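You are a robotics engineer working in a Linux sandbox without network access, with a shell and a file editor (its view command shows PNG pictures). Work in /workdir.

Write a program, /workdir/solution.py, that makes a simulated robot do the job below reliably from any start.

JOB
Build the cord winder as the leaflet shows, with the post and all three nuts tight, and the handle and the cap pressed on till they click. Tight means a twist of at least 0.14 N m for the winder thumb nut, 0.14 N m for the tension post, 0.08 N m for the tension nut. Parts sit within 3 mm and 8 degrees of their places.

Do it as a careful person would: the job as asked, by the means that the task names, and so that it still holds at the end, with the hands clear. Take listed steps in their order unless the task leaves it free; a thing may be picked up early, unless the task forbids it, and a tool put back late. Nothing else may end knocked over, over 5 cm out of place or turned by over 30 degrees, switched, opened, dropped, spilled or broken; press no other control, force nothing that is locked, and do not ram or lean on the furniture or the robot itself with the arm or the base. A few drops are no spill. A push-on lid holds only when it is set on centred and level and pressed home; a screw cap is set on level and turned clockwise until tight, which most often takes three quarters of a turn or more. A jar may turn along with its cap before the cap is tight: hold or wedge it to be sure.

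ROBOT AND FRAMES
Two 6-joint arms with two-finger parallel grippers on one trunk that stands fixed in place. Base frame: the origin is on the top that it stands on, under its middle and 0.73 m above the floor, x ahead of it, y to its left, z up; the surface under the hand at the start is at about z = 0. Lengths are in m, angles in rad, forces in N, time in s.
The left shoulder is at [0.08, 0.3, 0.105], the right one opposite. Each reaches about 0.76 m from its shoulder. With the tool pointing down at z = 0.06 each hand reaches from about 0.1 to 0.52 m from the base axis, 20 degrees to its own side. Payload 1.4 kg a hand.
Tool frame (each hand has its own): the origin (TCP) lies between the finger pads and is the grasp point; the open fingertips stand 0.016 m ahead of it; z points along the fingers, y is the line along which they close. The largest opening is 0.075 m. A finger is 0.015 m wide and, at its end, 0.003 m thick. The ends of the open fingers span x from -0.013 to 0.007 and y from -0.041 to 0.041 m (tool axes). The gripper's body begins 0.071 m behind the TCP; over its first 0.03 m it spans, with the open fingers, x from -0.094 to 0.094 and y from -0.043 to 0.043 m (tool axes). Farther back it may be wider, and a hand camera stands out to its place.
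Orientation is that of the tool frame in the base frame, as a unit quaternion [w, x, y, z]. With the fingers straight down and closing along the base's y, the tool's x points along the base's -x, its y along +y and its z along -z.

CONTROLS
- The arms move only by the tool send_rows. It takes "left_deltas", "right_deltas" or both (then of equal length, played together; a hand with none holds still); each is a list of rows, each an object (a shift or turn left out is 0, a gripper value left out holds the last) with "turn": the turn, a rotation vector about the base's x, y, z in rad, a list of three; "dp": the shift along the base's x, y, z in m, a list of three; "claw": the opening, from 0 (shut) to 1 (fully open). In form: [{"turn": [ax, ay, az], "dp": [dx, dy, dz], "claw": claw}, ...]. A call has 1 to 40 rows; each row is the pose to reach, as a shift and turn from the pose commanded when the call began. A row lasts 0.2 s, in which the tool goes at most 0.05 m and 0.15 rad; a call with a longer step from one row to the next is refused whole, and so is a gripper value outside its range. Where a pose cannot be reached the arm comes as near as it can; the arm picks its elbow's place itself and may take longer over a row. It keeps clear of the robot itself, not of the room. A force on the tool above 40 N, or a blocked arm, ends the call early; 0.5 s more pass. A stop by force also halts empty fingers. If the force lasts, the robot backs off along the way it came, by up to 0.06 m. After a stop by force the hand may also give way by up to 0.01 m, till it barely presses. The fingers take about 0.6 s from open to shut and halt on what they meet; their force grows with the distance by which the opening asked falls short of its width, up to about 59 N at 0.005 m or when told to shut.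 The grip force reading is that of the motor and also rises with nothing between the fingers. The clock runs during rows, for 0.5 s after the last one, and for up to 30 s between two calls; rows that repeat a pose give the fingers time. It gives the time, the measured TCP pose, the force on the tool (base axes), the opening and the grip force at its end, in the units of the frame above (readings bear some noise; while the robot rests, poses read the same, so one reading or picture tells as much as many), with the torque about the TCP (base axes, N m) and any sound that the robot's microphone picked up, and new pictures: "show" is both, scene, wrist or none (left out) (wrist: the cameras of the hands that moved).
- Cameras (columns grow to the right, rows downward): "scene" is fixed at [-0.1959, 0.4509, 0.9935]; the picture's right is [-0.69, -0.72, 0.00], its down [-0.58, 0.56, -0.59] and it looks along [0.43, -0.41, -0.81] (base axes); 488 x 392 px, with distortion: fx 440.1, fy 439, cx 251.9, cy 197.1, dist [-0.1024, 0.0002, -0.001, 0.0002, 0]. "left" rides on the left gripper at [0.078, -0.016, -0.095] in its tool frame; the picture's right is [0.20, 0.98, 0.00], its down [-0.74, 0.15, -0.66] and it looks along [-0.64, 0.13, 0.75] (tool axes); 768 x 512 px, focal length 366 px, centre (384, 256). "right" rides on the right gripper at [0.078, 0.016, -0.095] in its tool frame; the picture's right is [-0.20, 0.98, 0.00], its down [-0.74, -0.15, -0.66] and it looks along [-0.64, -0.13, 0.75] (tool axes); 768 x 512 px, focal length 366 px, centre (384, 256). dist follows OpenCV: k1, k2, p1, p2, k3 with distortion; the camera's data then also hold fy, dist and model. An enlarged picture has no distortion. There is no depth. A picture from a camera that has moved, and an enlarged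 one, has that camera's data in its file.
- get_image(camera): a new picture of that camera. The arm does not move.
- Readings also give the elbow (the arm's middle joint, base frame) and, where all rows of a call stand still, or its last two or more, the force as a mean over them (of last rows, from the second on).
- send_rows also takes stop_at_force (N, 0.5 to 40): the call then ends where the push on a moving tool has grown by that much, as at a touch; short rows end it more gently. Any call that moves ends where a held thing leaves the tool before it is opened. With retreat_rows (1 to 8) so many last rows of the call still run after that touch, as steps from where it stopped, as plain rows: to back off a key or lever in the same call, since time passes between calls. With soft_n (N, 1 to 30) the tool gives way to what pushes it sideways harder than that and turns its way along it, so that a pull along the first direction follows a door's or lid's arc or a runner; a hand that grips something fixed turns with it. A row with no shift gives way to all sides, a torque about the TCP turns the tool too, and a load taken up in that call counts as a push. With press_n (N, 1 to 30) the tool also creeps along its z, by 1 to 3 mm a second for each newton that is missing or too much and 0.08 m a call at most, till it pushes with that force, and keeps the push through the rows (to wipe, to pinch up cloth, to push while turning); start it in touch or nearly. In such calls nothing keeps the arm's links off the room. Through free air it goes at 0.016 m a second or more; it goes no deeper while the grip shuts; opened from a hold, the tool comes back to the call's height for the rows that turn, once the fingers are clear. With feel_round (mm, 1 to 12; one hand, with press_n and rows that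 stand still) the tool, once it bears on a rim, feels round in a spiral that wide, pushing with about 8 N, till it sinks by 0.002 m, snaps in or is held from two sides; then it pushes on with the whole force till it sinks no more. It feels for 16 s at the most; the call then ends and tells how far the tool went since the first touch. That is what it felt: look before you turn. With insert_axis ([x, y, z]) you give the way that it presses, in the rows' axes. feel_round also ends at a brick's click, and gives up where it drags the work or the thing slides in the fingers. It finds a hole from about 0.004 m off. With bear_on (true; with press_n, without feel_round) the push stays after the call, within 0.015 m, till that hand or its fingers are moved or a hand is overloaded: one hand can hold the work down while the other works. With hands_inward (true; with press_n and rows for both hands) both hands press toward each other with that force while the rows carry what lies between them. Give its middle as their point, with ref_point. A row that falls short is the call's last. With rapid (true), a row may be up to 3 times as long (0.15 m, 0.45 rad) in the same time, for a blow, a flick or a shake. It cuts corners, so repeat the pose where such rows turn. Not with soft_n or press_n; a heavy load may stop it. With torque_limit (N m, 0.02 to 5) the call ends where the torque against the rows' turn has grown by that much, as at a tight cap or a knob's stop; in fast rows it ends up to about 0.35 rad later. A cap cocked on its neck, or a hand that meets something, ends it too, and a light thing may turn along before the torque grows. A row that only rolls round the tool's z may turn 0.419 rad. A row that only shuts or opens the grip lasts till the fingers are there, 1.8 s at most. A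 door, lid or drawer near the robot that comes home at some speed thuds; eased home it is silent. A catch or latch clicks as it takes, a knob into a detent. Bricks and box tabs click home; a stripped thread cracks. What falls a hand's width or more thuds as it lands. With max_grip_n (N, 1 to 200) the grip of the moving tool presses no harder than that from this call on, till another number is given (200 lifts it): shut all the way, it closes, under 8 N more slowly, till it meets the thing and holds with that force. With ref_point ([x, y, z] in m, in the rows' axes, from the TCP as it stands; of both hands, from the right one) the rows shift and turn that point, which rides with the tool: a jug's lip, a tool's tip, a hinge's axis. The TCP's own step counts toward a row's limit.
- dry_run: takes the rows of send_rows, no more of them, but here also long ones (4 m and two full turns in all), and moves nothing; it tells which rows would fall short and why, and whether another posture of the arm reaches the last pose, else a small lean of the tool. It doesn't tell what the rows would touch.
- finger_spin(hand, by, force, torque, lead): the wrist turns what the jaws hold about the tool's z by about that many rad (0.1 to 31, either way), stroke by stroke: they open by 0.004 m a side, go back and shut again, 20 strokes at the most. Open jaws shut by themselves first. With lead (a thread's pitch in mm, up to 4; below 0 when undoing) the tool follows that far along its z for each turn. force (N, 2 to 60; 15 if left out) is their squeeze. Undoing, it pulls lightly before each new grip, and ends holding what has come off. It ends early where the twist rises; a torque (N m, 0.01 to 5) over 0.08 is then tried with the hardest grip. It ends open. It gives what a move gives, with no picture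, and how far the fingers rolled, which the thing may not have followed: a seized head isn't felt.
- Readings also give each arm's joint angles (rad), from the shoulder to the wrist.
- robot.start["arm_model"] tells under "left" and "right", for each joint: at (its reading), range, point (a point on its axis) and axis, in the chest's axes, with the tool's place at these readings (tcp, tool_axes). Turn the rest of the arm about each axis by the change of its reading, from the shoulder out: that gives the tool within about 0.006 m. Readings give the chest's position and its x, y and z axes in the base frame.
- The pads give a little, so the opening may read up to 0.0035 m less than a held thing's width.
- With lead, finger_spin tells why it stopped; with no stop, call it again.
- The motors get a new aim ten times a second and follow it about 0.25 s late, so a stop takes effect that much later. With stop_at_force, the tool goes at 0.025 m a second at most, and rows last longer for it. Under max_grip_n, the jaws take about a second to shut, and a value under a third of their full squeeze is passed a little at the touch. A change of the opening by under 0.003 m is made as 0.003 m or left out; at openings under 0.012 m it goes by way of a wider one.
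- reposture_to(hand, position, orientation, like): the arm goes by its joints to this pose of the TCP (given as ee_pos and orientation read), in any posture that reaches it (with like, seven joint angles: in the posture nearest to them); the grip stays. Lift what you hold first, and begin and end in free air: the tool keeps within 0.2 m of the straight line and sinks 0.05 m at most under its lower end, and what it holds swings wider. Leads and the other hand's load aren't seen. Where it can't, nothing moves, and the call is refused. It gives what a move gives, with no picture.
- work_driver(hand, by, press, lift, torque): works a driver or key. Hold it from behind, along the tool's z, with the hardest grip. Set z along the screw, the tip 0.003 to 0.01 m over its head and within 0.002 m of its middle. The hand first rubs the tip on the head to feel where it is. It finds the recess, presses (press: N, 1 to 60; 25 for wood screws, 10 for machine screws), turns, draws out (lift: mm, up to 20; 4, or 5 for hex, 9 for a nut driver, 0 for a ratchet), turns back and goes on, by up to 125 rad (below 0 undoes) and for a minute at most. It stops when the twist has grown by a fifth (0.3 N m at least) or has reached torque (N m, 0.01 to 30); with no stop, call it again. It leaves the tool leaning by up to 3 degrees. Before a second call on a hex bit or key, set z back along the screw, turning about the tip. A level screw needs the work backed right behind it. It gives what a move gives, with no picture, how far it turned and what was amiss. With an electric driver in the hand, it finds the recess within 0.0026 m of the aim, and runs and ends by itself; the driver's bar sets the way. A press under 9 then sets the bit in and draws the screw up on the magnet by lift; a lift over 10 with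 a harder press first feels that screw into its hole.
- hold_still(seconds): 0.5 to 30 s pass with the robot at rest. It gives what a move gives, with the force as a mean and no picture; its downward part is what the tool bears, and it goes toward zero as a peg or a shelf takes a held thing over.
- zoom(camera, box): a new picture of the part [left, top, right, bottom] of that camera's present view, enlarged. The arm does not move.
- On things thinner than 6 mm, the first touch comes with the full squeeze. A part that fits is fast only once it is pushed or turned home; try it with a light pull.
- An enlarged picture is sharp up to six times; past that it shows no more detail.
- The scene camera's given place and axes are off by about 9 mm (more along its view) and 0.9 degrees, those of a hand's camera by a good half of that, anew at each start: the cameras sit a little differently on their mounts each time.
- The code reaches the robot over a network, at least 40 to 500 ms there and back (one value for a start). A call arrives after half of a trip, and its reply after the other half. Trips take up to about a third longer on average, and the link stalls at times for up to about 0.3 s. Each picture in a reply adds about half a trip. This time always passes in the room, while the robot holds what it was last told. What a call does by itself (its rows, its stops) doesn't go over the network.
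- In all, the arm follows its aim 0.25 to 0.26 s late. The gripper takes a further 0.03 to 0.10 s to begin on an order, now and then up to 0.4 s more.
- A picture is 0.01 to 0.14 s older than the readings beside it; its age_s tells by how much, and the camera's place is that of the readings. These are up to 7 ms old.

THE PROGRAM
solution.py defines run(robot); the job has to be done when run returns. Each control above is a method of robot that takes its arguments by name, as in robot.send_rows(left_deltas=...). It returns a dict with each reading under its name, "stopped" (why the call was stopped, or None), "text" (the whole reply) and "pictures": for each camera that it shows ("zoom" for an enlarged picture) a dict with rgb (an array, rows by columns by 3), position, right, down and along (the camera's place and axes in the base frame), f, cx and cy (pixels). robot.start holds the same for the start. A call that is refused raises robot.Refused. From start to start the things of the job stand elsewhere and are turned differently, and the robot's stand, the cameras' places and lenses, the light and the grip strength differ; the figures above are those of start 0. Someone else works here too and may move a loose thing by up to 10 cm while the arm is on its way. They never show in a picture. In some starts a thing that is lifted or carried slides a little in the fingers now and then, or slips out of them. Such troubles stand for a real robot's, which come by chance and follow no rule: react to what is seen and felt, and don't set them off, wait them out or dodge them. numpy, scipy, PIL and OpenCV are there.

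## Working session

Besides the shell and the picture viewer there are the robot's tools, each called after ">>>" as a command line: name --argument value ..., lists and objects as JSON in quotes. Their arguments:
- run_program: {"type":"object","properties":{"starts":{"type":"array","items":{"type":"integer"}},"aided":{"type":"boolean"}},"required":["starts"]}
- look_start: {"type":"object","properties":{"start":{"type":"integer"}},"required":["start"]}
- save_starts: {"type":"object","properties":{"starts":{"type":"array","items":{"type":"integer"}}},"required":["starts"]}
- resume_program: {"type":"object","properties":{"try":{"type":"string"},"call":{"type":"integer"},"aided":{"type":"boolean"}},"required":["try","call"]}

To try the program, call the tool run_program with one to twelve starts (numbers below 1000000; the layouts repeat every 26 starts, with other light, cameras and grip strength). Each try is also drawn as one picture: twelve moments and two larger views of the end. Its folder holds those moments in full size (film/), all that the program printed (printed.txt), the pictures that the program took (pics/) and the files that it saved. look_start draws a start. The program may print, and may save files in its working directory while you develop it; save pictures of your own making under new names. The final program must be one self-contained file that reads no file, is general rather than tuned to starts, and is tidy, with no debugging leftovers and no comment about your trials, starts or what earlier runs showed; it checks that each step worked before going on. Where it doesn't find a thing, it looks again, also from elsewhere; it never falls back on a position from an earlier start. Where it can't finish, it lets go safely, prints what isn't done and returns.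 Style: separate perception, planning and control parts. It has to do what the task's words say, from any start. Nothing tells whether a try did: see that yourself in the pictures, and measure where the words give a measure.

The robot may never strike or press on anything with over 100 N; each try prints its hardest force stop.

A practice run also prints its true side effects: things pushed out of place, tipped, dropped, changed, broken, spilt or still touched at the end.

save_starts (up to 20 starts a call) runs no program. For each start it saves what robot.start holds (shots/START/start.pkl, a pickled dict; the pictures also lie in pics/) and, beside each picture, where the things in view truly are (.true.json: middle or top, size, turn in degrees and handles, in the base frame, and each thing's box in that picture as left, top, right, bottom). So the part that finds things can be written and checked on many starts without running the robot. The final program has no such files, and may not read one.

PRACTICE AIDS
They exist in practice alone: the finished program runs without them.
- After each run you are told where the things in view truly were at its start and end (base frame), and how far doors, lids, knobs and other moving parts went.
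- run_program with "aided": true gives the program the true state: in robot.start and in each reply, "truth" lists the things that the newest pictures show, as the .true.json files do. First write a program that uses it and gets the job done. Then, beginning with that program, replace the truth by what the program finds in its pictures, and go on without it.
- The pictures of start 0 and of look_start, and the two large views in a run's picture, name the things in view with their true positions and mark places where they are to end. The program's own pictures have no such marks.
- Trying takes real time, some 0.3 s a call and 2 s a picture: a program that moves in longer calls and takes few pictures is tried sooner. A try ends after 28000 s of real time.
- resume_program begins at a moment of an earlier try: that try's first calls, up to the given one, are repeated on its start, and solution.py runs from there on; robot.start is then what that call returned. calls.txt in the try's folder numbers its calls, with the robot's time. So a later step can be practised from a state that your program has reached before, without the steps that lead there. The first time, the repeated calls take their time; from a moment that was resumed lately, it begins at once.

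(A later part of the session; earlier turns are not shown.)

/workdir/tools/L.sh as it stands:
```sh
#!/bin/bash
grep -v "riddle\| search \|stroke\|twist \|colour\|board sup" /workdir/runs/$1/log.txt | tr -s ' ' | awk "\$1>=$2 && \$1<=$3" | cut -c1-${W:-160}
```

```bash
cd /workdir; cat src/k_job.py
```

```text
# ======================================================================================
# The job
# ======================================================================================

class Step:
    """One part of the leaflet and its place on the plate, or on the crank wheel where x is None (lengths in mm).

    gates: the heights over its place at which it has to find a way in.
    tooth: the turn in degrees by which to feel for teeth at the last gate.
    keyed: it has to line up with the pinion's flats.
    twist: the torque in N m that makes it tight. snaps: it is pressed on till it clicks.
    end: the height over its place to which the hand leads it before it is fastened or let go."""

    def __init__(self, name, kind, x, z, gates, tooth=0, keyed=False, twist=0.0, snaps=False, flipped=False, end=-3):
        self.name, self.kind, self.on_crank, self.keyed, self.twist, self.snaps = name, kind, x is None, keyed, twist, snaps
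        self.place = pose(np.array([PIN_X if x is None else x, 0, z]) * MM) @ (kind.flip if flipped else np.eye(4))
        self.gates, self.tooth, self.fastens, self.end = np.array(gates) * MM, tooth * DEG, bool(twist or snaps), end * MM


STEPS = [Step("reel pinion", PINION, REEL_X, 16, [80.4, 71.5]),
         Step("idler gear", IDLER, IDLER_X, 16, [26.4, 19.5, 9.4], tooth=4),
         Step("crank wheel", CRANK, CRANK_X, 16, [48, 39.5, 9.4], tooth=3),
         Step("crank handle", HANDLE, None, 38, [24], snaps=True, end=5),
         Step("idler cap", CAP, IDLER_X, 36.8, [6.2], snaps=True),
         Step("thumb nut on the crank wheel", THUMB_NUT, CRANK_X, 55, [9.8], twist=0.14, end=2),
         Step("drive flange", DRIVE_FLANGE, REEL_X, 29.5, [66.9, 56.5], keyed=True, end=7),
         Step("reel core", CORE, REEL_X, 35.3, [61.1, 5.6]),
         Step("top flange", TOP_FLANGE, REEL_X, 73, [23.4, 13, 5.7]),
         Step("thumb nut on the reel", THUMB_NUT, REEL_X, 87, [10.2], twist=0.14, end=2),
         Step("tension post", POST, POST_X, 5.9, [8.4], twist=0.14, end=1),
         Step("lower tension disc", DISC, POST_X, 46.7, [25.6], end=1.5),
         Step("upper tension disc", DISC, POST_X, 51.4, [24.6], flipped=True, end=1.5),
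         Step("tension spring", SPRING, POST_X, 52.4, [23.6], end=1),
         Step("cord guide", GUIDE, SLOT_X, 2, [12]),
         Step("tension nut", TENSION_NUT, POST_X, 66, [11.1], twist=0.08, end=3)]


class Handling:
    """Finds loose parts and gets them into a hand in the right way."""

    def __init__(self, rig, survey):
        self.rig, self.room, self.survey = rig, rig.room, survey
        self.misses, self.efforts, self.failures = [], collections.Counter(), collections.Counter()

    def rooms(self, part):
        return {arm.model: self.rig.room_of(arm).without(part) for arm in self.rig.arms.values()}

    def leeway(self, part):
        """The room that the fingers need beside a part; it grows while attempts to take or slide the part fail."""
        return 1.5 * MM * min(self.failures[part], 3)

    def takings(self, part, awkward=False):
        grasps = grasps_of(part, ground_of(part, self.room.things), awkward)
        found = [taking for arm, room in self.rooms(part).items() for taking in takings_of(arm, room, part, grasps, self.leeway(part))]
        for missed in (hand for hand in self.misses if np.linalg.norm(hand[:3, 3] - part.middle) < part.mesh.size + 15 * MM):
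            for taking in found:
                taking.cost += 4 * np.exp(5 * (np.trace(missed[:3, :3].T @ (part.pose @ taking.grasp.hand)[:3, :3]) - 3))
        return sorted(found, key=lambda taking: taking.cost)

    def take(self, part, taking):
        """Take a part; a way of taking it that fails is avoided afterwards."""
        self.misses.append(part.pose @ taking.grasp.hand)
        self.failures[part] += 1
        hold = Hold.take(self.rig, part, taking)
        self.misses.pop()
        self.failures[part] = self.efforts[part] = 0
        return hold

    def spots(self, part):
        ground = np.argwhere(grown(self.survey.tabletop, -12)) * SEARCH_GRID.pitch + SEARCH_GRID.corner
        return free_spots(self.room.without(part), ground, list(self.rooms(part)), part)

    def find(self, kind, upright=1.0):
        """A loose part of a kind, freshly looked at; one with its z as upright as given is preferred."""
        for _ in range(5):
            if kind in self.survey.missing() and (kind is DISC or not self.survey.loose(kind)):
                self.survey.search([kind], self.survey.last_known.get(kind))
            parts = self.survey.loose(kind)
            if not parts:
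                break
            part = min(parts, key=lambda part: -part.pose[2, 2] * upright)
            self.efforts[part] += 1
            if self.efforts[part] == 5:
                self.survey.question(part)
            elif self.survey.inspect(part):
                return part
        raise Trouble(f"the {kind.name} cannot be found")

    def plan(self, part, goal_for):
        """The first taking on a part's way to a goal, or None, and the layover to which it leads, if any."""
        for awkward in (False, True):
            taking, layover = plan_fetching(self.rooms(part), part, self.takings(part, awkward), goal_for, self.spots(part))
            if taking:
                return taking, layover
        return None, None

    def fetch(self, step, goal_for):
        """Take the step's part so that it can be brought to its goal, first turning it or making room if need be."""
        for _ in range(8):
            part = self.find(step.kind, step.place[2, 2])
            if self.failures[part] > 3 and self.failures.pop(part) and self.shove(part, False):
                continue
            taking, layover = self.plan(part, goal_for)
            DEV.say(' plan %.1f' % DEV.cost, taking and (taking.arm.side, round(taking.grasp.lean / DEG)), 'layover' if layover else '')  #DEV
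            if taking is None:
                self.make_room(part, goal_for)
                continue
            hold = self.take(part, taking)
            if layover is None:
                return hold
            hold.set_down(layover.goal_for(hold.grasp))
        raise Trouble(f"the {step.kind.name} cannot be brought the right way up")

    def make_room(self, part, goal_for):
        """Make a part easier to take, by moving a neighbour aside or by sliding the part itself."""
        neighbours = sorted((other for other in self.survey.loose() if other is not part and other.kind is not DISC),
                            key=lambda other: np.linalg.norm(other.middle - part.middle) - other.mesh.size)[:4]
        if self.clear_for(lambda: self.plan(part, goal_for)[0], neighbours):
            return
        for suffices in (True, False):
            if self.shove(part, suffices) or self.clear_for(functools.partial(self.plan_shove, part, suffices), neighbours):
                return
        if not self.failures.pop(part, 0):
            raise Trouble(f"the {part.kind.name} cannot be taken as it lies")

    def clear_for(self, planner, neighbours):
        """Move one of some parts aside if the planner then finds a plan. Tells whether one was moved."""
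        things = self.room.things
        for group in [[other] for other in neighbours] + [neighbours]:
            self.room.things = [thing for thing in things if thing not in group]
            helps = planner()
            self.room.things = things
            if helps and (any(self.set_aside(other) for other in group) or any(self.shove(other, False) for other in group)):
                return True
        return False

    def set_aside(self, part):
        """Move a part to a roomy place. Tells whether that could be done, or the part has gone by itself."""
        if not self.survey.inspect(part):
            return True
        layover = Layover(part, self.spots(part))
        for awkward in (False, True):
            taking = plan_transfer(self.rooms(part), self.takings(part, awkward), layover.goal_for)[1]
            if taking:
                DEV.say(' aside', part.kind.name, taking.arm.side, round(taking.grasp.lean / DEG))  #DEV
                hold = self.take(part, taking)
                hold.set_down(layover.goal_for(hold.grasp))
                return True
        return False

    def plan_shove(self, part, suffices):
        """The taking behind a part and a way to a handier place, or None; suffices: it can be taken there."""
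        rooms, ground, leeway = self.rooms(part), ground_of(part, self.room.things), self.leeway(part)
        if holders_near(self.room.things, part.kind, part.middle, 7 * MM):
            return None
        grasps, broad = grasps_of(part, ground), part.kind.radius > 25 * MM and abs(part.pose[2, 2]) > 0.8
        for way, on_top in itertools.product(ways_to_ease(self.room.without(part), list(rooms), part), (False, True)[:1 + broad]):
            moved = Thing(part.mesh, shifted(part.pose, way), part.kind)
            if suffices and sum(len(takings_of(arm, room, moved, grasps, leeway)) for arm, room in rooms.items()) < 3:
                continue
            shoves = [shove_along(arm, Room([*room.things, part]), part, ground, way, on_top, leeway) for arm, room in rooms.items()]
            if any(shoves) and self.survey.tabletop[SEARCH_GRID.index(moved.middle)]:
                return min(filter(None, shoves), key=lambda taking: taking.cost), way
        return None

    def shove(self, part, suffices):
        """Slide a part to a handier place. Tells whether there was a way to."""
        plan = self.plan_shove(part, suffices)
        if plan:
            DEV.say(' shove', part.kind.name, plan[0].arm.side, plan[1] * 1e3, 180 - tilt_of(part.pose @ plan[0].grasp.hand) / DEG)  #DEV
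            self.failures[part] += 1
            Hold.shove(self.rig, part, *plan)
            self.failures[part] -= 1
        return plan is not None

    def put_away(self, hold):
        """Leave a held part at a roomy place or where it was taken; if that keeps failing, under the hand."""
        self.failures[hold.part] += 1
        if self.failures[hold.part] > 3:
            hold.lower()
            return
        lying = Thing(hold.part.mesh, hold.kind.flip, hold.kind)
        goal = Layover(lying, self.spots(hold.part), shaky=True).goal_for(hold.grasp)
        hold.set_down(Goal(np.concatenate([goal.poses, hold.origin[None]]), np.r_[goal.costs, 20], goal.lift))


class Job:
    """Builds the winder step by step."""

    def __init__(self, robot):
        self.rig = Rig(robot)
        self.room, self.survey, self.handling = self.rig.room, None, None
        self.placed, self.fastened, self.done = {}, set(), []
        self.key_offsets = itertools.cycle(np.array([0, 30, 10, 40, -10, 20]) * DEG)

    def take_stock(self):
        """Find everything."""
        if self.survey is None:
            self.survey = Survey(self.rig, *self.rig.get_bearings())
            self.handling = Handling(self.rig, self.survey)
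            for board in self.room.of_shape(BOARD):
                self.rig.calibrate(self.rig.nearest(board.middle), BOARD, 4)
        self.survey.search(KIT)
        self.room.put(LOW_THINGS)
        DEV.surveyed(self)  #DEV
        return True

    def persist(self, action, tries):
        """Repeat an action till it tells that it is done, recovering from troubles. Tells whether it came to that."""
        for _ in range(tries):
            try:
                self.recover()
                if action():
                    return True
            except (Trouble, *DEGENERATE) as trouble:
                isinstance(trouble, Trouble) or DEV.say('PRINT CRASH ' + traceback.format_exc())  #DEV
                print("Trying again, as", trouble)
                self.rig.troubled = True
        return False

    def recover(self):
        """After a trouble, get the working hand empty and clear, and each arm's command known."""
        hold, arm = self.rig.hold, self.rig.working
        if hold and hold.part in self.survey.mounted:
            hold.let_go(30 * MM)
        elif hold and hold.is_held():
            hold.arm.withdraw(20 * MM)
            self.handling.put_away(hold)
        elif hold:
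            hold.part.pose, self.rig.hold = hold.pose, None
            self.survey.forget(hold.part)
        if self.rig.troubled and arm:
            arm.relax()
            arm.set_gap(min(arm.gap + 8 * MM * (arm.gap < self.rig.NARROW or arm.squeezing), FULL_OPENING))
            with contextlib.suppress(Trouble):
                arm.withdraw(30 * MM)
        self.rig.troubled = False
        for arm in self.rig.arms.values():
            if arm.adrift:
                self.rig.use(arm)
                self.rig.park(arm)

    def clear_plate(self):
        """Move one loose part off the plate. Tells whether none is left that could be moved."""
        self.survey.track_down()
        plate = Room(self.room.of_shape(PLATE))
        for part in self.survey.loose():
            over = apply(part.pose, part.kind.skin[:, :3]) * [1, 1, 0] + 5 * MM * EZ
            if plate.gaps(over, 0.0, 10 * MM).min() < -4 * MM and self.handling.set_aside(part):
                return False
        return True

    def build(self):
        for step in STEPS:
            DEV.step(self, step)  #DEV
            self.persist(self.clear_plate, 8)
            if not self.persist(functools.partial(self.advance, step), 18):
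                return
            self.done.append(step)
            self.survey.weed_out([step.kind])

    def rest(self):
        if self.rig.working:
            self.rig.park(self.rig.working)
        return True

    def finish(self):
        """Let go, park the arms and tell what is not done."""
        self.persist(self.rest, 7)
        left = [step.name for step in STEPS if step not in self.done]
        print("Not done: " + ", ".join(left) if left else "The cord winder is built.")

    def built_in(self, kind):
        return next(part for part in self.placed.values() if part.kind is kind)

    def seat_of(self, step):
        return (self.built_in(CRANK).pose if step.on_crank else self.rig.calibration.plate) @ step.place

    def goal_of(self, step, grasp):
        """The ways to put a step's part, so held, in place; one to be pressed or screwed is best held from above."""
        kind = step.kind
        turns = np.pi + np.arange(-75, 76, 7.5) * DEG if kind is CRANK else np.array([0, np.pi]) if kind is GUIDE else full_circle(24)
        costs = 3 * np.abs(turns - np.pi) * (kind is CRANK) + 2.0 * (step.fastens and grasp.lean > 10 * DEG)
        seat = self.seat_of(step) @ (kind.flip if kind.reversible and grasp.lean > 90 * DEG else np.eye(4))
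        return Goal(spun(seat, turns), costs if grasp.width > Grasp.THIN else np.inf, step.gates[0] + 10 * MM)

    def mount(self, step, part):
        """Take a part to be on the step's spindle. Gives the part."""
        self.placed[step] = part
        self.survey.mounted.add(part)
        self.fastened.discard(step)
        return part

    def advance(self, step):
        """Bring a step's part one stage on: onto its spindle, down to its seat, or fast. Tells whether it is done."""
        if step not in self.placed and self.survey.lost_near(step.kind, self.seat_of(step)[:3, 3]):
            self.room.things.append(self.mount(step, Thing(step.kind.mesh, self.seat_of(step), step.kind)))
        height = self.check(step) if step in self.placed else None
        if height is not None and height < 2.5 * MM and (step in self.fastened or not step.fastens):
            return True
        hold, seat = self.put_on(step) if height is None else self.retake(step, height)
        for gate in step.gates[1:]:
            if height is None or gate < height + 3 * MM:
                seat = hold.lead_through(seat, gate, step.tooth * (gate == step.gates[-1]))
            if seat is None:
                raise Trouble(f"the {step.name} does not go down")
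        if step.keyed:
            flats = azimuth(self.built_in(PINION).pose[:3, 0]) + next(self.key_offsets)
            hold.line_up(shifted(seat, step.end * EZ), flats, step.kind.period)
            DEV.keyed(hold, flats)  #DEV
        elif height is not None or step.gates[-1] - 7 * MM > step.end:
            hold.glide(shifted(seat, step.end * EZ), 5 * MM)
        left = hold.pose
        if step.fastens and hold.grasp.lean < 12 * DEG:
            if hold.press_home() if step.snaps else Screwing(hold, seat, step.twist).run():
                self.fastened.add(step)
            left = seat
        hold.let_go(max(30 * MM, step.gates[0] - 12 * MM), left)
        return False

    def sight_seat(self, step, arm, view, load=()):
        """The motion that takes a step's seat from where it is thought to be to where a view shows it."""
        shift, before = self.rig.misplacement(view, load), self.seat_of(step)
        if step.on_crank or step.keyed and load:
            wheel = self.built_in(CRANK if step.on_crank else PINION)
            picture = arm.enlarged(view, wheel.middle, wheel.mesh.size + 10 * MM)
            fit = fit_seated(view, picture, wheel.kind, shift @ wheel.pose, [*self.room.without(wheel).things, *load])
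            DEV.say('  wheel', fit.support, fit.visible, difference(view.camera @ fit.pose, shift @ wheel.pose) * DEV.U6)  #DEV
            if fit.support > 0.35:
                seen = view.camera @ fit.pose
                wheel.pose = upright(*wheel.pose[:3, 3], azimuth((inv(shift) @ seen)[:3, 0]))
                if step.on_crank:
                    return shifted(shift, (apply(seen, step.place[:3, 3]) - apply(shift, before[:3, 3])) * [1, 1, 0])
        return shift

    def put_on(self, step):
        """Fetch the step's part and lead it past its first gate. Gives the hold and the seat as the hand finds it."""
        hold = self.handling.fetch(step, functools.partial(self.goal_of, step))
        self.rig.listen()
        for stride in (1, 2, 3, 1.5, 2.5, 3.5) if step.kind is GUIDE else (1, 1, 1, 1):
            goal = self.goal_of(step, hold.grasp)
            turn = inv(self.seat_of(step)) @ hold.carry_over(goal)
            view, planned = hold.look(), self.seat_of(step) @ turn
            seat = self.sight_seat(step, hold.arm, view, [Thing(hold.part.mesh, hold.pose, hold.kind)]) @ planned
            DEV.hover(hold, seat, planned)  #DEV
            if np.linalg.norm(difference(hold.pose, seat)[3:] * [1, 1, 0.4 * bool(step.kind.sides)]) > 8 * DEG:
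                continue
            if step.kind is POST:
                hold.gauge(view, shifted(seat, (PLATE_TOP * MM - step.place[2, 3]) * EZ + 9 * MM * self.rig.calibration.plate[:3, 0]))
            found = hold.lead_through(seat, step.gates[0], stride=stride * MM)
            if found is not None and not (step.kind.tips and hold.has_tipped()):
                self.mount(step, hold.part)
                return hold, found
            hold.arm.withdraw(goal.lift - hold.height_over(seat))
        raise Trouble(f"the {step.name} does not go on")

    def retake(self, step, height):
        """Grip a part that is on its spindle at a height over its seat; a part to be fastened is gripped from above."""
        part = self.placed[step]
        ground = part.kind.bottom(part.pose) - 5 * MM * (part.kind is DISC)
        grasps = [grasp for grasp in grasps_of(part, ground) if grasp.lean < 10 * DEG or not step.fastens]
        takings = [taking for arm, room in self.handling.rooms(part).items() for taking in takings_of(arm, room, part, grasps)]
        if not takings:
            raise Trouble(f"the {step.name} cannot be gripped where it is")
        taking = min(takings, key=lambda taking: taking.cost + 3 * taking.grasp.lean + strains_at([taking.arm], part.middle[None]).item())
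        arm = self.rig.arms[taking.arm.side]
        part.pose = self.sight_seat(step, arm, Hold.hover(self.rig, arm, part, taking)) @ part.pose
        Hold.come_down(arm, part, taking.grasp)
        return Hold.close(self.rig, arm, part, taking.grasp), shifted(part.pose, -height * EZ)

    def check(self, step):
        """How high over its seat a placed part is seen to be; None if it is not there after all."""
        part, avoid, best = self.placed[step], [], None
        rises = np.unique(np.round(np.r_[0, 4 * MM, 8 * MM, step.gates[1:], step.gates[0] - 4 * MM], 3))
        for attempt in range(3):
            arm = self.rig.working
            near = arm and not attempt and np.linalg.norm(arm.hand[:3, 3] - part.middle) < 0.13
            arm, view = (arm, self.rig.look(arm)) if near else self.rig.look_at(part.middle, part.mesh.size, avoid)
            avoid.append(unit(view.camera[:3, 3] - part.middle))
            seat = self.seat_of(step)
            seat = turned(seat, (azimuth(part.pose[:3, 0]) - azimuth(seat[:3, 0])) * EZ)
            shown = self.sight_seat(step, arm, view) @ seat
            picture = arm.enlarged(view, part.middle, part.mesh.size + 12 * MM + 0.5 * rises[-1])
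            others = self.room.without(part).things
            fit = fit_seated(view, picture, step.kind, shown, others, rises)
            seen = Thing(part.mesh, view.camera @ fit.pose, part.kind)
            miss = difference(seen.pose, shown)
            if step.kind.radius > 13 * MM and np.linalg.norm(miss[3:5]) > 6 * DEG:
                miss[2] = max(miss[2], 3 * MM)
            DEV.checked(view, step, fit, miss, shown)  #DEV
            if fit.visible > 0.25 and np.linalg.norm(miss[:2]) < 3.5 * MM and Scan(view).has_colour(seen, others):
                best = max(best or (0,), (fit.support, miss[2], miss[5]))
                if fit.support > 0.4 and miss[2] < 2.5 * MM or fit.support > 0.5 and step.fastens and step not in self.fastened:
                    break
        if best is None or best[0] < 0.3:
            self.survey.forget(self.placed.pop(step))
            return None
        _, height, turn = best
        seat = self.seat_of(step)
        seat = turned(seat, (azimuth(part.pose[:3, 0]) - azimuth(seat[:3, 0]) + turn * (not step.keyed)) * EZ)
        part.pose = shifted(seat, height * (height > 2.5 * MM) * EZ)
        return height


def run(robot):
    job = Job(robot)
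    DEV.job = job  #DEV
    if job.persist(job.take_stock, 5):
        job.build()
    job.finish()
```

```bash
cd /workdir; grep -n "STEP\|step" runs/038_start254/log.txt | head -30; tools/L.sh 038_start254 870 960 | cut -c1-230
```

```text
71:  99 STEP reel pinion t 248 cpu 34
90: 140 STEP idler gear t 319 cpu 37
108: 173 STEP crank wheel t 366 cpu 38
130: 239 STEP crank handle t 463 cpu 41
165: 305 STEP idler cap t 570 cpu 46
184: 340 STEP thumb nut on the crank wheel t 622 cpu 48
225: 466 STEP drive flange t 918 cpu 50
252: 517 STEP reel core t 1000 cpu 56
269: 544 STEP top flange t 1044 cpu 58
287: 577 STEP thumb nut on the reel t 1092 cpu 60
318: 678 STEP tension post t 1328 cpu 62
396: 850 STEP lower tension disc t 1654 cpu 73
414: 880 STEP upper tension disc t 1701 cpu 75
429: 902 STEP tension spring t 1744 cpu 76
451: 938 STEP cord guide t 1806 cpu 78
502:1104 STEP tension nut t 2033 cpu 81
 872 gate 25.6 try 0 droop 0.2 [ 0.4 -0.3 27.5] [-0.7 0.1 18.7] [ 1.3 -0.1 1.2] true z 69 (est 68.9) tilt 180 yaw -15
 874 load sup 0.66 [-0.18 -0.04 0.19 -0.1 -0.15 -0.15]
 880 check sup 0.70 vis 0.88 [-0.2 -0.4 -0.8 0. -0.1 -1.1]
 880 STEP upper tension disc t 1701 cpu 75
 883 inspect tension disc right [ 159.1 -532.7 27.3] 179/z22/0.80/1.00 179/z22/0.78/0.95 0/z12/0.15/-0.25 lead 0.53
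 883 plan 2.5 ('right', 180) 
 886 refit sup 0.80 [ 0.69 -0.42 -0.08] doubt 1.2
 888 touch below 9.9 None [-0.7 1. 1.4]
 889 closed gap 26.7 of 28.0 [ 1.6 -0.8 0.3] [-0.7 1. 0.6]
 890 pull out 2.0 [-1.2 1.4 -2.5]
 891 pull out 1.6 [-0.9 -0.2 -0.8]
 892 PRINT Trying again, as the right arm was stopped: stopped in row 14 (right hand): the held thing left the tool; the commanded pose is now the measured one
 902 check sup 0.73 vis 0.54 [-1.7 0.8 -6.9 0.6 0.5 -2.4]
 902 STEP tension spring t 1744 cpu 76
 905 inspect tension spring right [ 223.4 -603.9 7. ] 0/z0/0.60/1.00 98/z2/0.57/0.84 lead 0.08
 908 inspect tension spring right [ 223.2 -604.3 7. ] 0/z0/0.60/1.00 93/z-2/0.37/0.15 lead 0.41
 908 plan 3.7 ('right', 16) 
 911 refit sup 0.67 [1.1 0.8 0.1] doubt 1.4
 915 touch below 4.0 2.7 [0.2 1.1 8.8]
 917 closed gap 9.0 of 9.4 [-0.7 0.7 2.8] [-0.2 -0.3 0.6]
 918 pull out 2.3 [ 1. 1.2 -0.8]
 921 load sup 0.38 [-0.64 0.32 0.09 0.26 -0.96 0.73]
 921 hover lean 15 gap 9.0 [ 0.24 0.18 -0.68 -0. 0.06 0.07] true z 93 (est 92.4) tilt 0 yaw 22
 927 gate 23.6 try 0 droop 0.7 [ 0.5 -0.1 25.5] [-0.6 0. 17.5] [-0.2 -0.1 0.7] true z 76 (est 76.2) tilt 1 yaw 23
 929 load sup 0.35 [ 0.25 0.07 -0.45 0.08 -0.23 0.1 ]
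 935 check sup 0.37 vis 0.76 [ 0. -0.4 -1. 0.2 0.1 119.5]
 938 check sup 0.44 vis 0.79 [-0.08 0.05 -0.37 0.23 0.04 0.21]
 938 STEP cord guide t 1806 cpu 78
 941 inspect cord guide right [ 288.7 -548.4 41. ] 0/z13/0.99/1.00 0/z13/0.99/1.00 0/z13/0.98/0.98 lead 0.72
 941 plan 2.6 ('right', 0) 
 944 refit sup 0.92 [ 1.4 0.8 -3.6] doubt 1.3
 946 touch below 26.6 None [-1.1 1. 0.8]
 947 closed gap 7.7 of 8.0 [ 0.38 -0.6 0.28] [-0.4 0.5 1.7]
 948 pull out 2.0 [-0.8 0.7 -2. ]
 949 pull out 2.1 [ 0.2 -0.7 -1.2]
 952 load sup 0.66 [-0.65 -0.24 -0.3 0.06 -0.98 -0.07]
 952 hover lean 1 gap 7.7 [ 0.1 -0.13 -0.55 -0.07 0.13 0.11] true z 54 (est 53.0) tilt 1 yaw -90
 956 gate 12.0 try 0 droop 0.5 [ 0.2 -0.2 14. ] [-0.1 -0.2 12.2] [0. 0.9 7.5] true z 44 (est 42.2) tilt 1 yaw -90
 959 gate 12.0 try 1 droop 2.6 [ 0.2 -0.3 17.6] [-0.6 0.1 12.7] [ 1.7 -0.6 7.3] true z 44 (est 42.8) tilt 1 yaw -90
```

```bash
cd /workdir; cat src/c_models.py | cut -c1-200
```

```text
# ======================================================================================
# Models of the hand, the fixtures and the parts (lengths in mm, measured from pictures)
# ======================================================================================

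TOOTH = [(-3.5, 2.4), (0.0, 1.9), (2.4, 0.68)]
FULL_OPENING = 75 * MM
FINGER_TIP = np.array([[6.5, 0, 16], [-5.7, 0, 16]]) * MM
FINGER_SKEW = rot(np.array([0.38, -0.35, 0.29]) * DEG)


def mirrored(solids, side):
    return [(loops * [1, -1, 1])[:, ::-1] for loops in solids] if side == "left" else solids


def finger_solids(gap):
    """The right hand's fingers in its tool frame, each from its sections as (z, outer y)."""
    solids = []
    for sign, sections in ((1, [(-61.4, 24.7), (-53.5, 24.8), (-11.1, 7.5), (16, 3.0)]),
                           (-1, [(-61.4, 23.4), (-47.4, 23.1), (-10.4, 7.8), (16, 3.1)])):
        loops = []
        for z, outer in sections:
            inner, back = np.interp(z, [-61.4, 16], [4.2, 0]), np.interp(z, [-61.4, 16], [-78.2, -6.3])
            loops.append([(6.3, inner, z), (6.3, outer, z), (back, outer, z), (back, inner, z)])
        loops = np.array(loops) + [0, gap / MM / 2, 0]
        caps = np.repeat(loops[[0, -1]].mean(1, keepdims=True), 4, 1)
        loops = np.concatenate([caps[:1], loops, caps[1:]])
        solids.append((loops if sign > 0 else (loops * [1, -1, 1])[:, ::-1]) @ FINGER_SKEW.T)
    return solids


@functools.lru_cache(32)
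def hand_meshes(gap, side):
    """The fingers and the palm."""
    half = gap / MM / 2
    palm = [box(-87, 8, -half - 26, -half + 37, -75, -59), box(-87, -3, -48, 48, -100, -64)]
    return Mesh(*mirrored(finger_solids(gap), side)), Mesh(*mirrored(palm, side))


@functools.lru_cache(32)
def hand_spheres(gap):
    """Spheres (x, y, z, radius) that fill the hand, with a margin that grows away from the fingertips."""
    spheres = []
    for z in (14.5, 11.5, 7.5, 2, -5, -13, -22, -32, -43, -54):
        inner, back = np.interp(z, [-61.4, 16], [4.2, 0]), np.interp(z, [-61.4, 16], [-77.5, -5.6])
        radius = (np.interp(z, [-50, -11, 16], [24.5, 7.8, 3.0]) - inner) / 2
        first, last = back + 1.2 * radius, 6.5 - radius
        spheres += [(x, sign * (gap / MM / 2 + inner + radius), z, radius + 0.04 * (14.5 - z)) for sign in (1, -1)
                    for x in np.linspace(first, last, int((last - first) / max(1.4 * radius, 4)) + 2)]
    spheres += [(x, sign * (gap / MM / 2 + y), -42 + 0.42 * (x + 56), 7)
                for x, y, sign in lattice(np.linspace(-56, -88, 5), [7, 18], [1, -1])]
    width = max(gap / MM / 2 + 37, 48) - 10
    spheres += [(x, y, -70, 14) for x, y in lattice(np.linspace(-80, 0, 6), np.linspace(-width, width, 7))]
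    spheres += [(x, y, -95, 26) for x, y in lattice([-72, -44, -14], [-30, 0, 30])]
    spheres += [(x, y, -102, 22) for x, y in lattice([30, 60, 88], [-14, 14])]
    spheres += [(-44, 0, z, 38) for z in (-125, -166)]
    return np.array(spheres) * MM


# Spheres that fill the upper arm, the forearm and the wrist at zero angles, by the number of their link.
ARM_SPHERES = {1: np.array([(20, 0, z, 50) for z in (130, 200, 264)]) * MM,
               2: np.array([(x, 0, 324, 45) for x in (60, 120, 190, 265)]) * MM,
               3: np.array([(x, 0, 250, 38) for x in (305, 335)]) * MM}
UPPER_ARM = Mesh(*[cylinder(55, z, z + 30, 12, (20, 0)) for z in range(0, 300, 30)])
FOLDED_ARM = Mesh(cylinder(60, 0, 400), box(-160, 245, -70, 70, 140, 520))
SHOULDER = Mesh(box(-45, 44, -104, 104, 0, 8), cylinder(48, 0, 140))
TRUNK_FOOT = Mesh(cylinder(54, 0, 28), cylinder(46, 28, 55))
POLE = Mesh(cylinder(35, 50, 120), *[cylinder(22, z, z + 80, 12) for z in range(120, 600, 80)])

PLATE_TOP, WASHER_TOP = 14, 16
CRANK_X, IDLER_X, REEL_X, POST_X, SLOT_X = -101, -40.5, 0, 62.4, 106.5
PLATE_OUTLINE = rounded_box(-158.4, 127, -47.9, 47.9, 10)


def spindle(x, washer, shoulder, tip):
    return [cylinder(washer, PLATE_TOP - 1, WASHER_TOP, 24, (x, 0)),
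            lathe([(0, 15), (5, 15), (5, shoulder), (3, shoulder + 0.5), (3, tip), (0, tip)], 16, (x, 0))]


PLATE = Mesh(prism(PLATE_OUTLINE, 0, PLATE_TOP),
             cylinder(3.3, 13, 14.02, 16, (POST_X, 0)),
             box(SLOT_X - 2.95, SLOT_X + 2.95, -6.45, 6.45, 13, 14.02),
             *[cylinder(4.8, 13, 18.4, 16, (x, y)) for x in (-147, 115.6) for y in (-36.1, 36.1)],
             *spindle(CRANK_X, 15, 55, 64), *spindle(IDLER_X, 10, 35, 42.4), *spindle(REEL_X, 9, 87, 96.4))
LETTERING = box(28, 100, -42, -28, 13, 14.02)

BOARD_TOP, BOARD_HOLE = 12, (67.5, 12.8, 22)
BOARD = Mesh(box(-92.3, 92.3, -112.7, 112.7, 0, BOARD_TOP),
             tube(3.4, 11, 11, BOARD_HOLE[2], 24) + [*BOARD_HOLE[:2], 0],
             lathe([(0, 11), (16, 11), (16, 19.4), (7.5, 19.4), (7.5, 22.3), (0, 22.3)], 24, (-52.4, 75)),
             cylinder(2.5, 11, 21, 16, (65, -45)), box(67, 81, 65, 85, 11, 24.7))

# The leaflet's frame lies in its face; the wall stands behind it.
LEAFLET_FACE = pose(np.array([0, -96.5, 1.5]) * MM, rot(60 * DEG * EX))
LEAFLET = Mesh(box(-211, 211, 0, 301, -3, 0))
BEHIND_LEAFLET = Mesh(box(-215, 215, -90, 100, 0, 12), box(-215, 215, 30, 100, 0, 230), box(-2000, 2000, 150, 500, 0, 1500))
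# What the hands keep clear of till the table has been searched: parts anywhere, and cones beside the leaflet.
LOW_THINGS, TALL_THINGS = Mesh(box(-400, 900, -900, 900, 0, 70)), Mesh(box(215, 700, -45, 150, 0, 170))
CONE = Mesh(lathe([(0, 0), (47, 0), (44, 70), (37, 145), (17, 145), (15, 165), (0, 165)], 24))


class Kind:
    """A kind of part. Its frame stands on its underside, as it is built in.

    tone: its lightness, redness and warmth against those of the table.
    waists: where the fingers may take it, each a radius and the lowest and highest z in mm, the best first.
    sides: for a part that is not round, the azimuths along which the fingers may close, one list for each waist.
    period: the turn after which it looks the same; zero for a round part.
    reversible: it fits either way up. blind: its ends differ mainly by the bore in the lower one.
    stands: it stands firmly on the table. tips: a light push turns it between the fingers.
    clarity: the least support that its edges have in a picture."""

    def __init__(self, name, tone, mesh, waists, squeeze=30, sides=None, period=0.0, reversible=False, blind=False, stands=True,
                 tips=False, clarity=0.4):
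        self.name, self.mesh, self.squeeze, self.period, self.reversible = name, mesh, squeeze, period, reversible
        self.waists, self.sides, self.blind, self.stands, self.tips = np.array(waists) * MM, sides, blind, stands, tips
        self.tone, self.clarity, self.height = np.float32(tone), clarity, mesh.vertices[:, 2].max()
        self.radius = np.linalg.norm(mesh.vertices[:, :2], axis=1).max()
        self.flip = turned(np.eye(4), np.pi * EX, [0, 0, self.height / 2])
        self.skin = np.c_[self.spread_points(60), np.zeros(60)]
        self.rests = []
        for normal in [-EZ, *mesh.resting_normals()]:
            if all(self.apart(normal, -rest[2, :3]) > 12 * DEG for rest in self.rests):
                self.rests.append(self.grounded(pose(rotation=rot(swing_between(normal, -EZ))), 0.0))

    def apart(self, a, b):
        """How much two directions in the part's frame differ, given its symmetry."""
        if self.sides:
            return angle_between(a, b)
        a, b = (abs(v[2]) if self.reversible else v[2] for v in (a, b))
        return abs(np.arcsin(np.clip(a, -1, 1)) - np.arcsin(np.clip(b, -1, 1)))

    def spread_points(self, count):
        points = np.vstack([self.mesh.vertices, self.mesh.middles])
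        distances, chosen = np.linalg.norm(points - self.mesh.centre, axis=1), []
        for _ in range(count):
            chosen.append(points[distances.argmax()])
            distances = np.minimum(distances, np.linalg.norm(points - chosen[-1], axis=1))
        return np.array(chosen)

    def bottom(self, T):
        return (self.mesh.vertices @ T[2, :3]).min() + T[2, 3]

    def grounded(self, T, level):
        return shifted(T, (level - self.bottom(T)) * EZ)


def gear(teeth):
    return prism(gear_outline(teeth, 1.25 * teeth - 0.18), 0, 9.4)


def knurled_nut(radius, hub, height):
    return Mesh(lathe([(3.9, 0), (hub, 0), (hub, 4.1), (radius, 4.1), (radius, height), (3.4, height)]))


YELLOW, BLUE, WHITE, WOOD = (-0.35, 0.09, 1.03), (-0.7, -0.5, -1.0), (0.12, -0.06, -0.13), (-0.3, 0.15, 0.2)
ORANGE, BLACK, RED, STEEL = (-0.3, 0.51, 0.75), (-1.03, -0.12, -0.29), (-0.58, 1.02, 0.35), (0.05, -0.08, -0.22)
BRASS, GREEN = (-0.45, 0.17, 0.85), (-0.54, -0.53, 0.03)
PIN_X, ARM_TOP, CRANK_TEETH = 50, 37.5, 28
PINION = Kind("reel pinion", YELLOW,
              Mesh(gear(12), cylinder(11.15, 9, 13), lathe([(0, 10), (8.8, 10), (8.8, 18.8), (0, 18.8)], 6),
                   tube(5.3, 7.55, 10, 69.4, 24)),
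              [(7.55, 50, 70), (7.55, 24, 50)], period=60 * DEG)
IDLER = Kind("idler gear", BLUE, Mesh(gear(20), tube(5.3, 10.03, 9, 19.4)),
             [(10, 11, 20), (27.2, 1.5, 9.4)], period=18 * DEG)
CRANK_ARM = Mesh(prism(stadium(7, PIN_X, 9), 29.4, ARM_TOP - 0.01),
                 lathe([(0, 37), (3.95, 37), (3.95, 59.5), (3, 61.8), (0, 61.8)], 16, (PIN_X, 0)))
CRANK = Kind("crank wheel", WHITE, Mesh(gear(CRANK_TEETH), tube(5.3, 12.9, 9, ARM_TOP), *CRANK_ARM.solids),
             [(12.9, 20, 38)], squeeze=45, sides=[[90, 270]], period=360 * DEG)
HANDLE = Kind("crank handle", WOOD,
              Mesh(lathe([(5, 0), (7.9, 0), (9.4, 3), (9.4, 33.3), (7.3, 35.7), (0, 35.7), (0, 25), (4.2, 25)])),
              [(9.4, 16, 33)], squeeze=45, blind=True)
CAP = Kind("idler cap", ORANGE,
           Mesh(lathe([(3.6, 0), (8.95, 0), (8.95, 9.9), (7.55, 11.1), (0, 11.1), (0, 8), (3.2, 8)])),
           [(9, 2, 10)], squeeze=45, blind=True)
THUMB_NUT = Kind("thumb nut", BLACK, knurled_nut(11.6, 7.45, 14), [(11.8, 3, 14)])
DRIVE_FLANGE = Kind("drive flange", BLACK,
                    Mesh(np.array([ring(r, z, 36) for r, z in [(hexagon(17.6), 0), (28.05, 0), (28.05, 4.7), (27.55, 5.2),
                                                               (14.15, 5.2), (14.15, 10.8), (13.4, 11.5),
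                                                               (hexagon(17.2), 11.5)]])),
                    [(14.1, 6, 11.5), (28, 1.2, 5)], period=60 * DEG)
CORE = Kind("reel core", WOOD, Mesh(tube(14.5, 17, 0, 43.4)), [(17, 26, 44)], squeeze=8, reversible=True, clarity=0.58)
TOP_FLANGE = Kind("top flange", RED,
                  Mesh(lathe([(7.95, 0), (14, 0), (14, 6.8), (28.2, 6.8), (28.2, 11.7), (7.95, 11.7)], 40)),
                  [(28, 3, 12)])
POST = Kind("tension post", STEEL,
            Mesh(lathe([(0, 0), (2.75, 0), (2.75, 8.1), (8.95, 8.1), (8.95, 36.7), (7.6, 36.7), (7.6, 43.8),
                        (2.55, 43.8), (2.55, 70), (0, 70)], 24)),
            [(9, 22, 37), (9, 8, 22), (2.55, 46, 68)], squeeze=45, stands=False, clarity=0.36)
DISC = Kind("tension disc", STEEL,
            Mesh(lathe([(3.35, 3.7), (8.9, 3.7), (13.95, 0), (14, 0), (14, 0.9), (9, 4.7), (3.35, 4.7)]),
                 crease=25 * DEG),
            [(14, -4, 4.5)], squeeze=22, tips=True, clarity=0.45)
SPRING = Kind("tension spring", STEEL, Coil(4.32, [0.45, *np.linspace(1.35, 12.65, 6), 13.55]),
              [(4.7, 4, 14)], squeeze=8, reversible=True, tips=True, clarity=0.34)
TENSION_NUT = Kind("tension nut", BRASS, knurled_nut(9.65, 6, 13), [(9.8, 3, 13)])
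GUIDE_BLADE = lofted([(stadium(12 + inset, 48.2, 9 - inset), z) for inset, z in [
    (0.8, -4), (0.4, -3.89), (0.11, -3.6), (0, -3.2), (0, 3.2), (0.11, 3.6), (0.4, 3.89), (0.8, 4)]])
GUIDE_TENON = lofted([(rounded_box(-x, x, -y, y), z) for x, y, z in [(1.6, 5, 0), (2.6, 6, 1.2), (2.6, 6, 12.5)]])
GUIDE = Kind("cord guide", GREEN, Mesh(on_end(GUIDE_BLADE), on_end(cylinder(4.95, -4.15, 4.15, 16, (48.9, 0))), GUIDE_TENON),
             [(4, 26, 42), (9.05, 30, 48), (9.45, 37, 48)],
             sides=[[0, 180], [90, 270], [58, 122, 238, 302]], period=180 * DEG, stands=False, clarity=0.44)
KIT = [PINION, IDLER, CRANK, HANDLE, CAP, THUMB_NUT, THUMB_NUT, DRIVE_FLANGE, CORE, TOP_FLANGE, POST, DISC, DISC, SPRING,
       TENSION_NUT, GUIDE]

# Where the board's holders keep parts, in the board's frame.
HOLDERS = [(DISC, pose(np.array([-53, -41, 17.2]) * MM)), (DISC, pose(np.array([12, -41, 21]) * MM) @ DISC.flip),
           (GUIDE, pose(np.array([74, 75, 12.5]) * MM)), (POST, pose(np.array([*BOARD_HOLE[:2], BOARD_HOLE[2] - 8.1]) * MM))]
```

```bash
cd /workdir; grep -n "STEP" runs/038_start253/log.txt | tail -5; tools/L.sh 038_start253 880 1100 | cut -c1-230 | head -70
```

```text
282: 532 STEP thumb nut on the reel t 923 cpu 61
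337: 684 STEP tension post t 1246 cpu 74
389: 819 STEP lower tension disc t 1506 cpu 80
407: 850 STEP upper tension disc t 1542 cpu 82
425: 881 STEP tension spring t 1578 cpu 83
 881 check sup 0.67 vis 0.91 [ 0.1 -0. -0.1 -0.9 0.6 1.4]
 881 STEP tension spring t 1578 cpu 83
 884 inspect tension spring right [ 500.7 -416.1 7. ] 0/z0/0.60/1.00 90/z-0/0.39/0.25 lead 0.30
 884 plan 3.2 ('right', 8) 
 888 refit sup 0.51 [ 0.5 1.5 -2.5] doubt 1.5
 891 touch below 4.1 3.1 [-0.9 0. 3.1]
 893 closed gap 8.5 of 9.4 [ 0.9 -0.5 1.6] [-0.6 0. -0.5]
 894 pull out 4.2 [-0.1 -0.9 -0.7]
 898 load sup 0.34 [ -3.1 -0. 3.6 -0. -25. 0.1]
 898 hover lean 33 gap 8.5 [-0.27 0.68 0.16 0.02 0.05 -0.04] true z 93 (est 87.7) tilt 1 yaw -93
 901 load sup 0.37 [-4.7 -0.2 5.4 0.1 -7.5 0.1]
 901 hover lean 40 gap 8.5 [-0.18 0.01 0.81 0.01 -0.08 -0.03] true z 98 (est 86.7) tilt 25 yaw -110
 906 gate 23.6 try 0 droop 0.0 [-0.2 -0.5 27. ] [-0.1 0.2 15.8] [1.5 0.1 0.7] true z 87 (est 76.0) tilt 33 yaw -111
 908 load sup 0.30 [-0.4 -0. -0.1 -0.1 -1.3 0.2]
 914 check sup 0.27 vis 1.00 [ -0.9 0.6 8.4 -0.9 -0.3 180. ]
 917 check sup 0.16 vis 0.94 [ -0.1 -0.2 18.6 0.5 -0.1 179.9]
 920 check sup 0.25 vis 0.82 [ 0.1 -0.1 9.1 0.2 -0. -59.8]
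 946 reject tension spring [266.2 19.8 27.1] tilt 52 sup 0.41 vis 1.00 [0.98 0.04 0.07] lean
1008 PRINT Trying again, as the tension spring cannot be found
1014 check sup 0.19 vis 0.78 [-0.6 -0.1 -1.4 -0.3 -0. 60.2]
1017 check sup 0.19 vis 0.97 [-0.1 -0.9 20. -0.1 -0.1 -0.1]
1020 check sup 0.16 vis 0.79 [ 0.9 0.5 8.1 -0.5 0.4 -119.8]
1092 PRINT Trying again, as the tension spring cannot be found
1099 check sup 0.18 vis 0.64 [ -0.1 0.5 -2.2 0.7 0.1 120. ]
```

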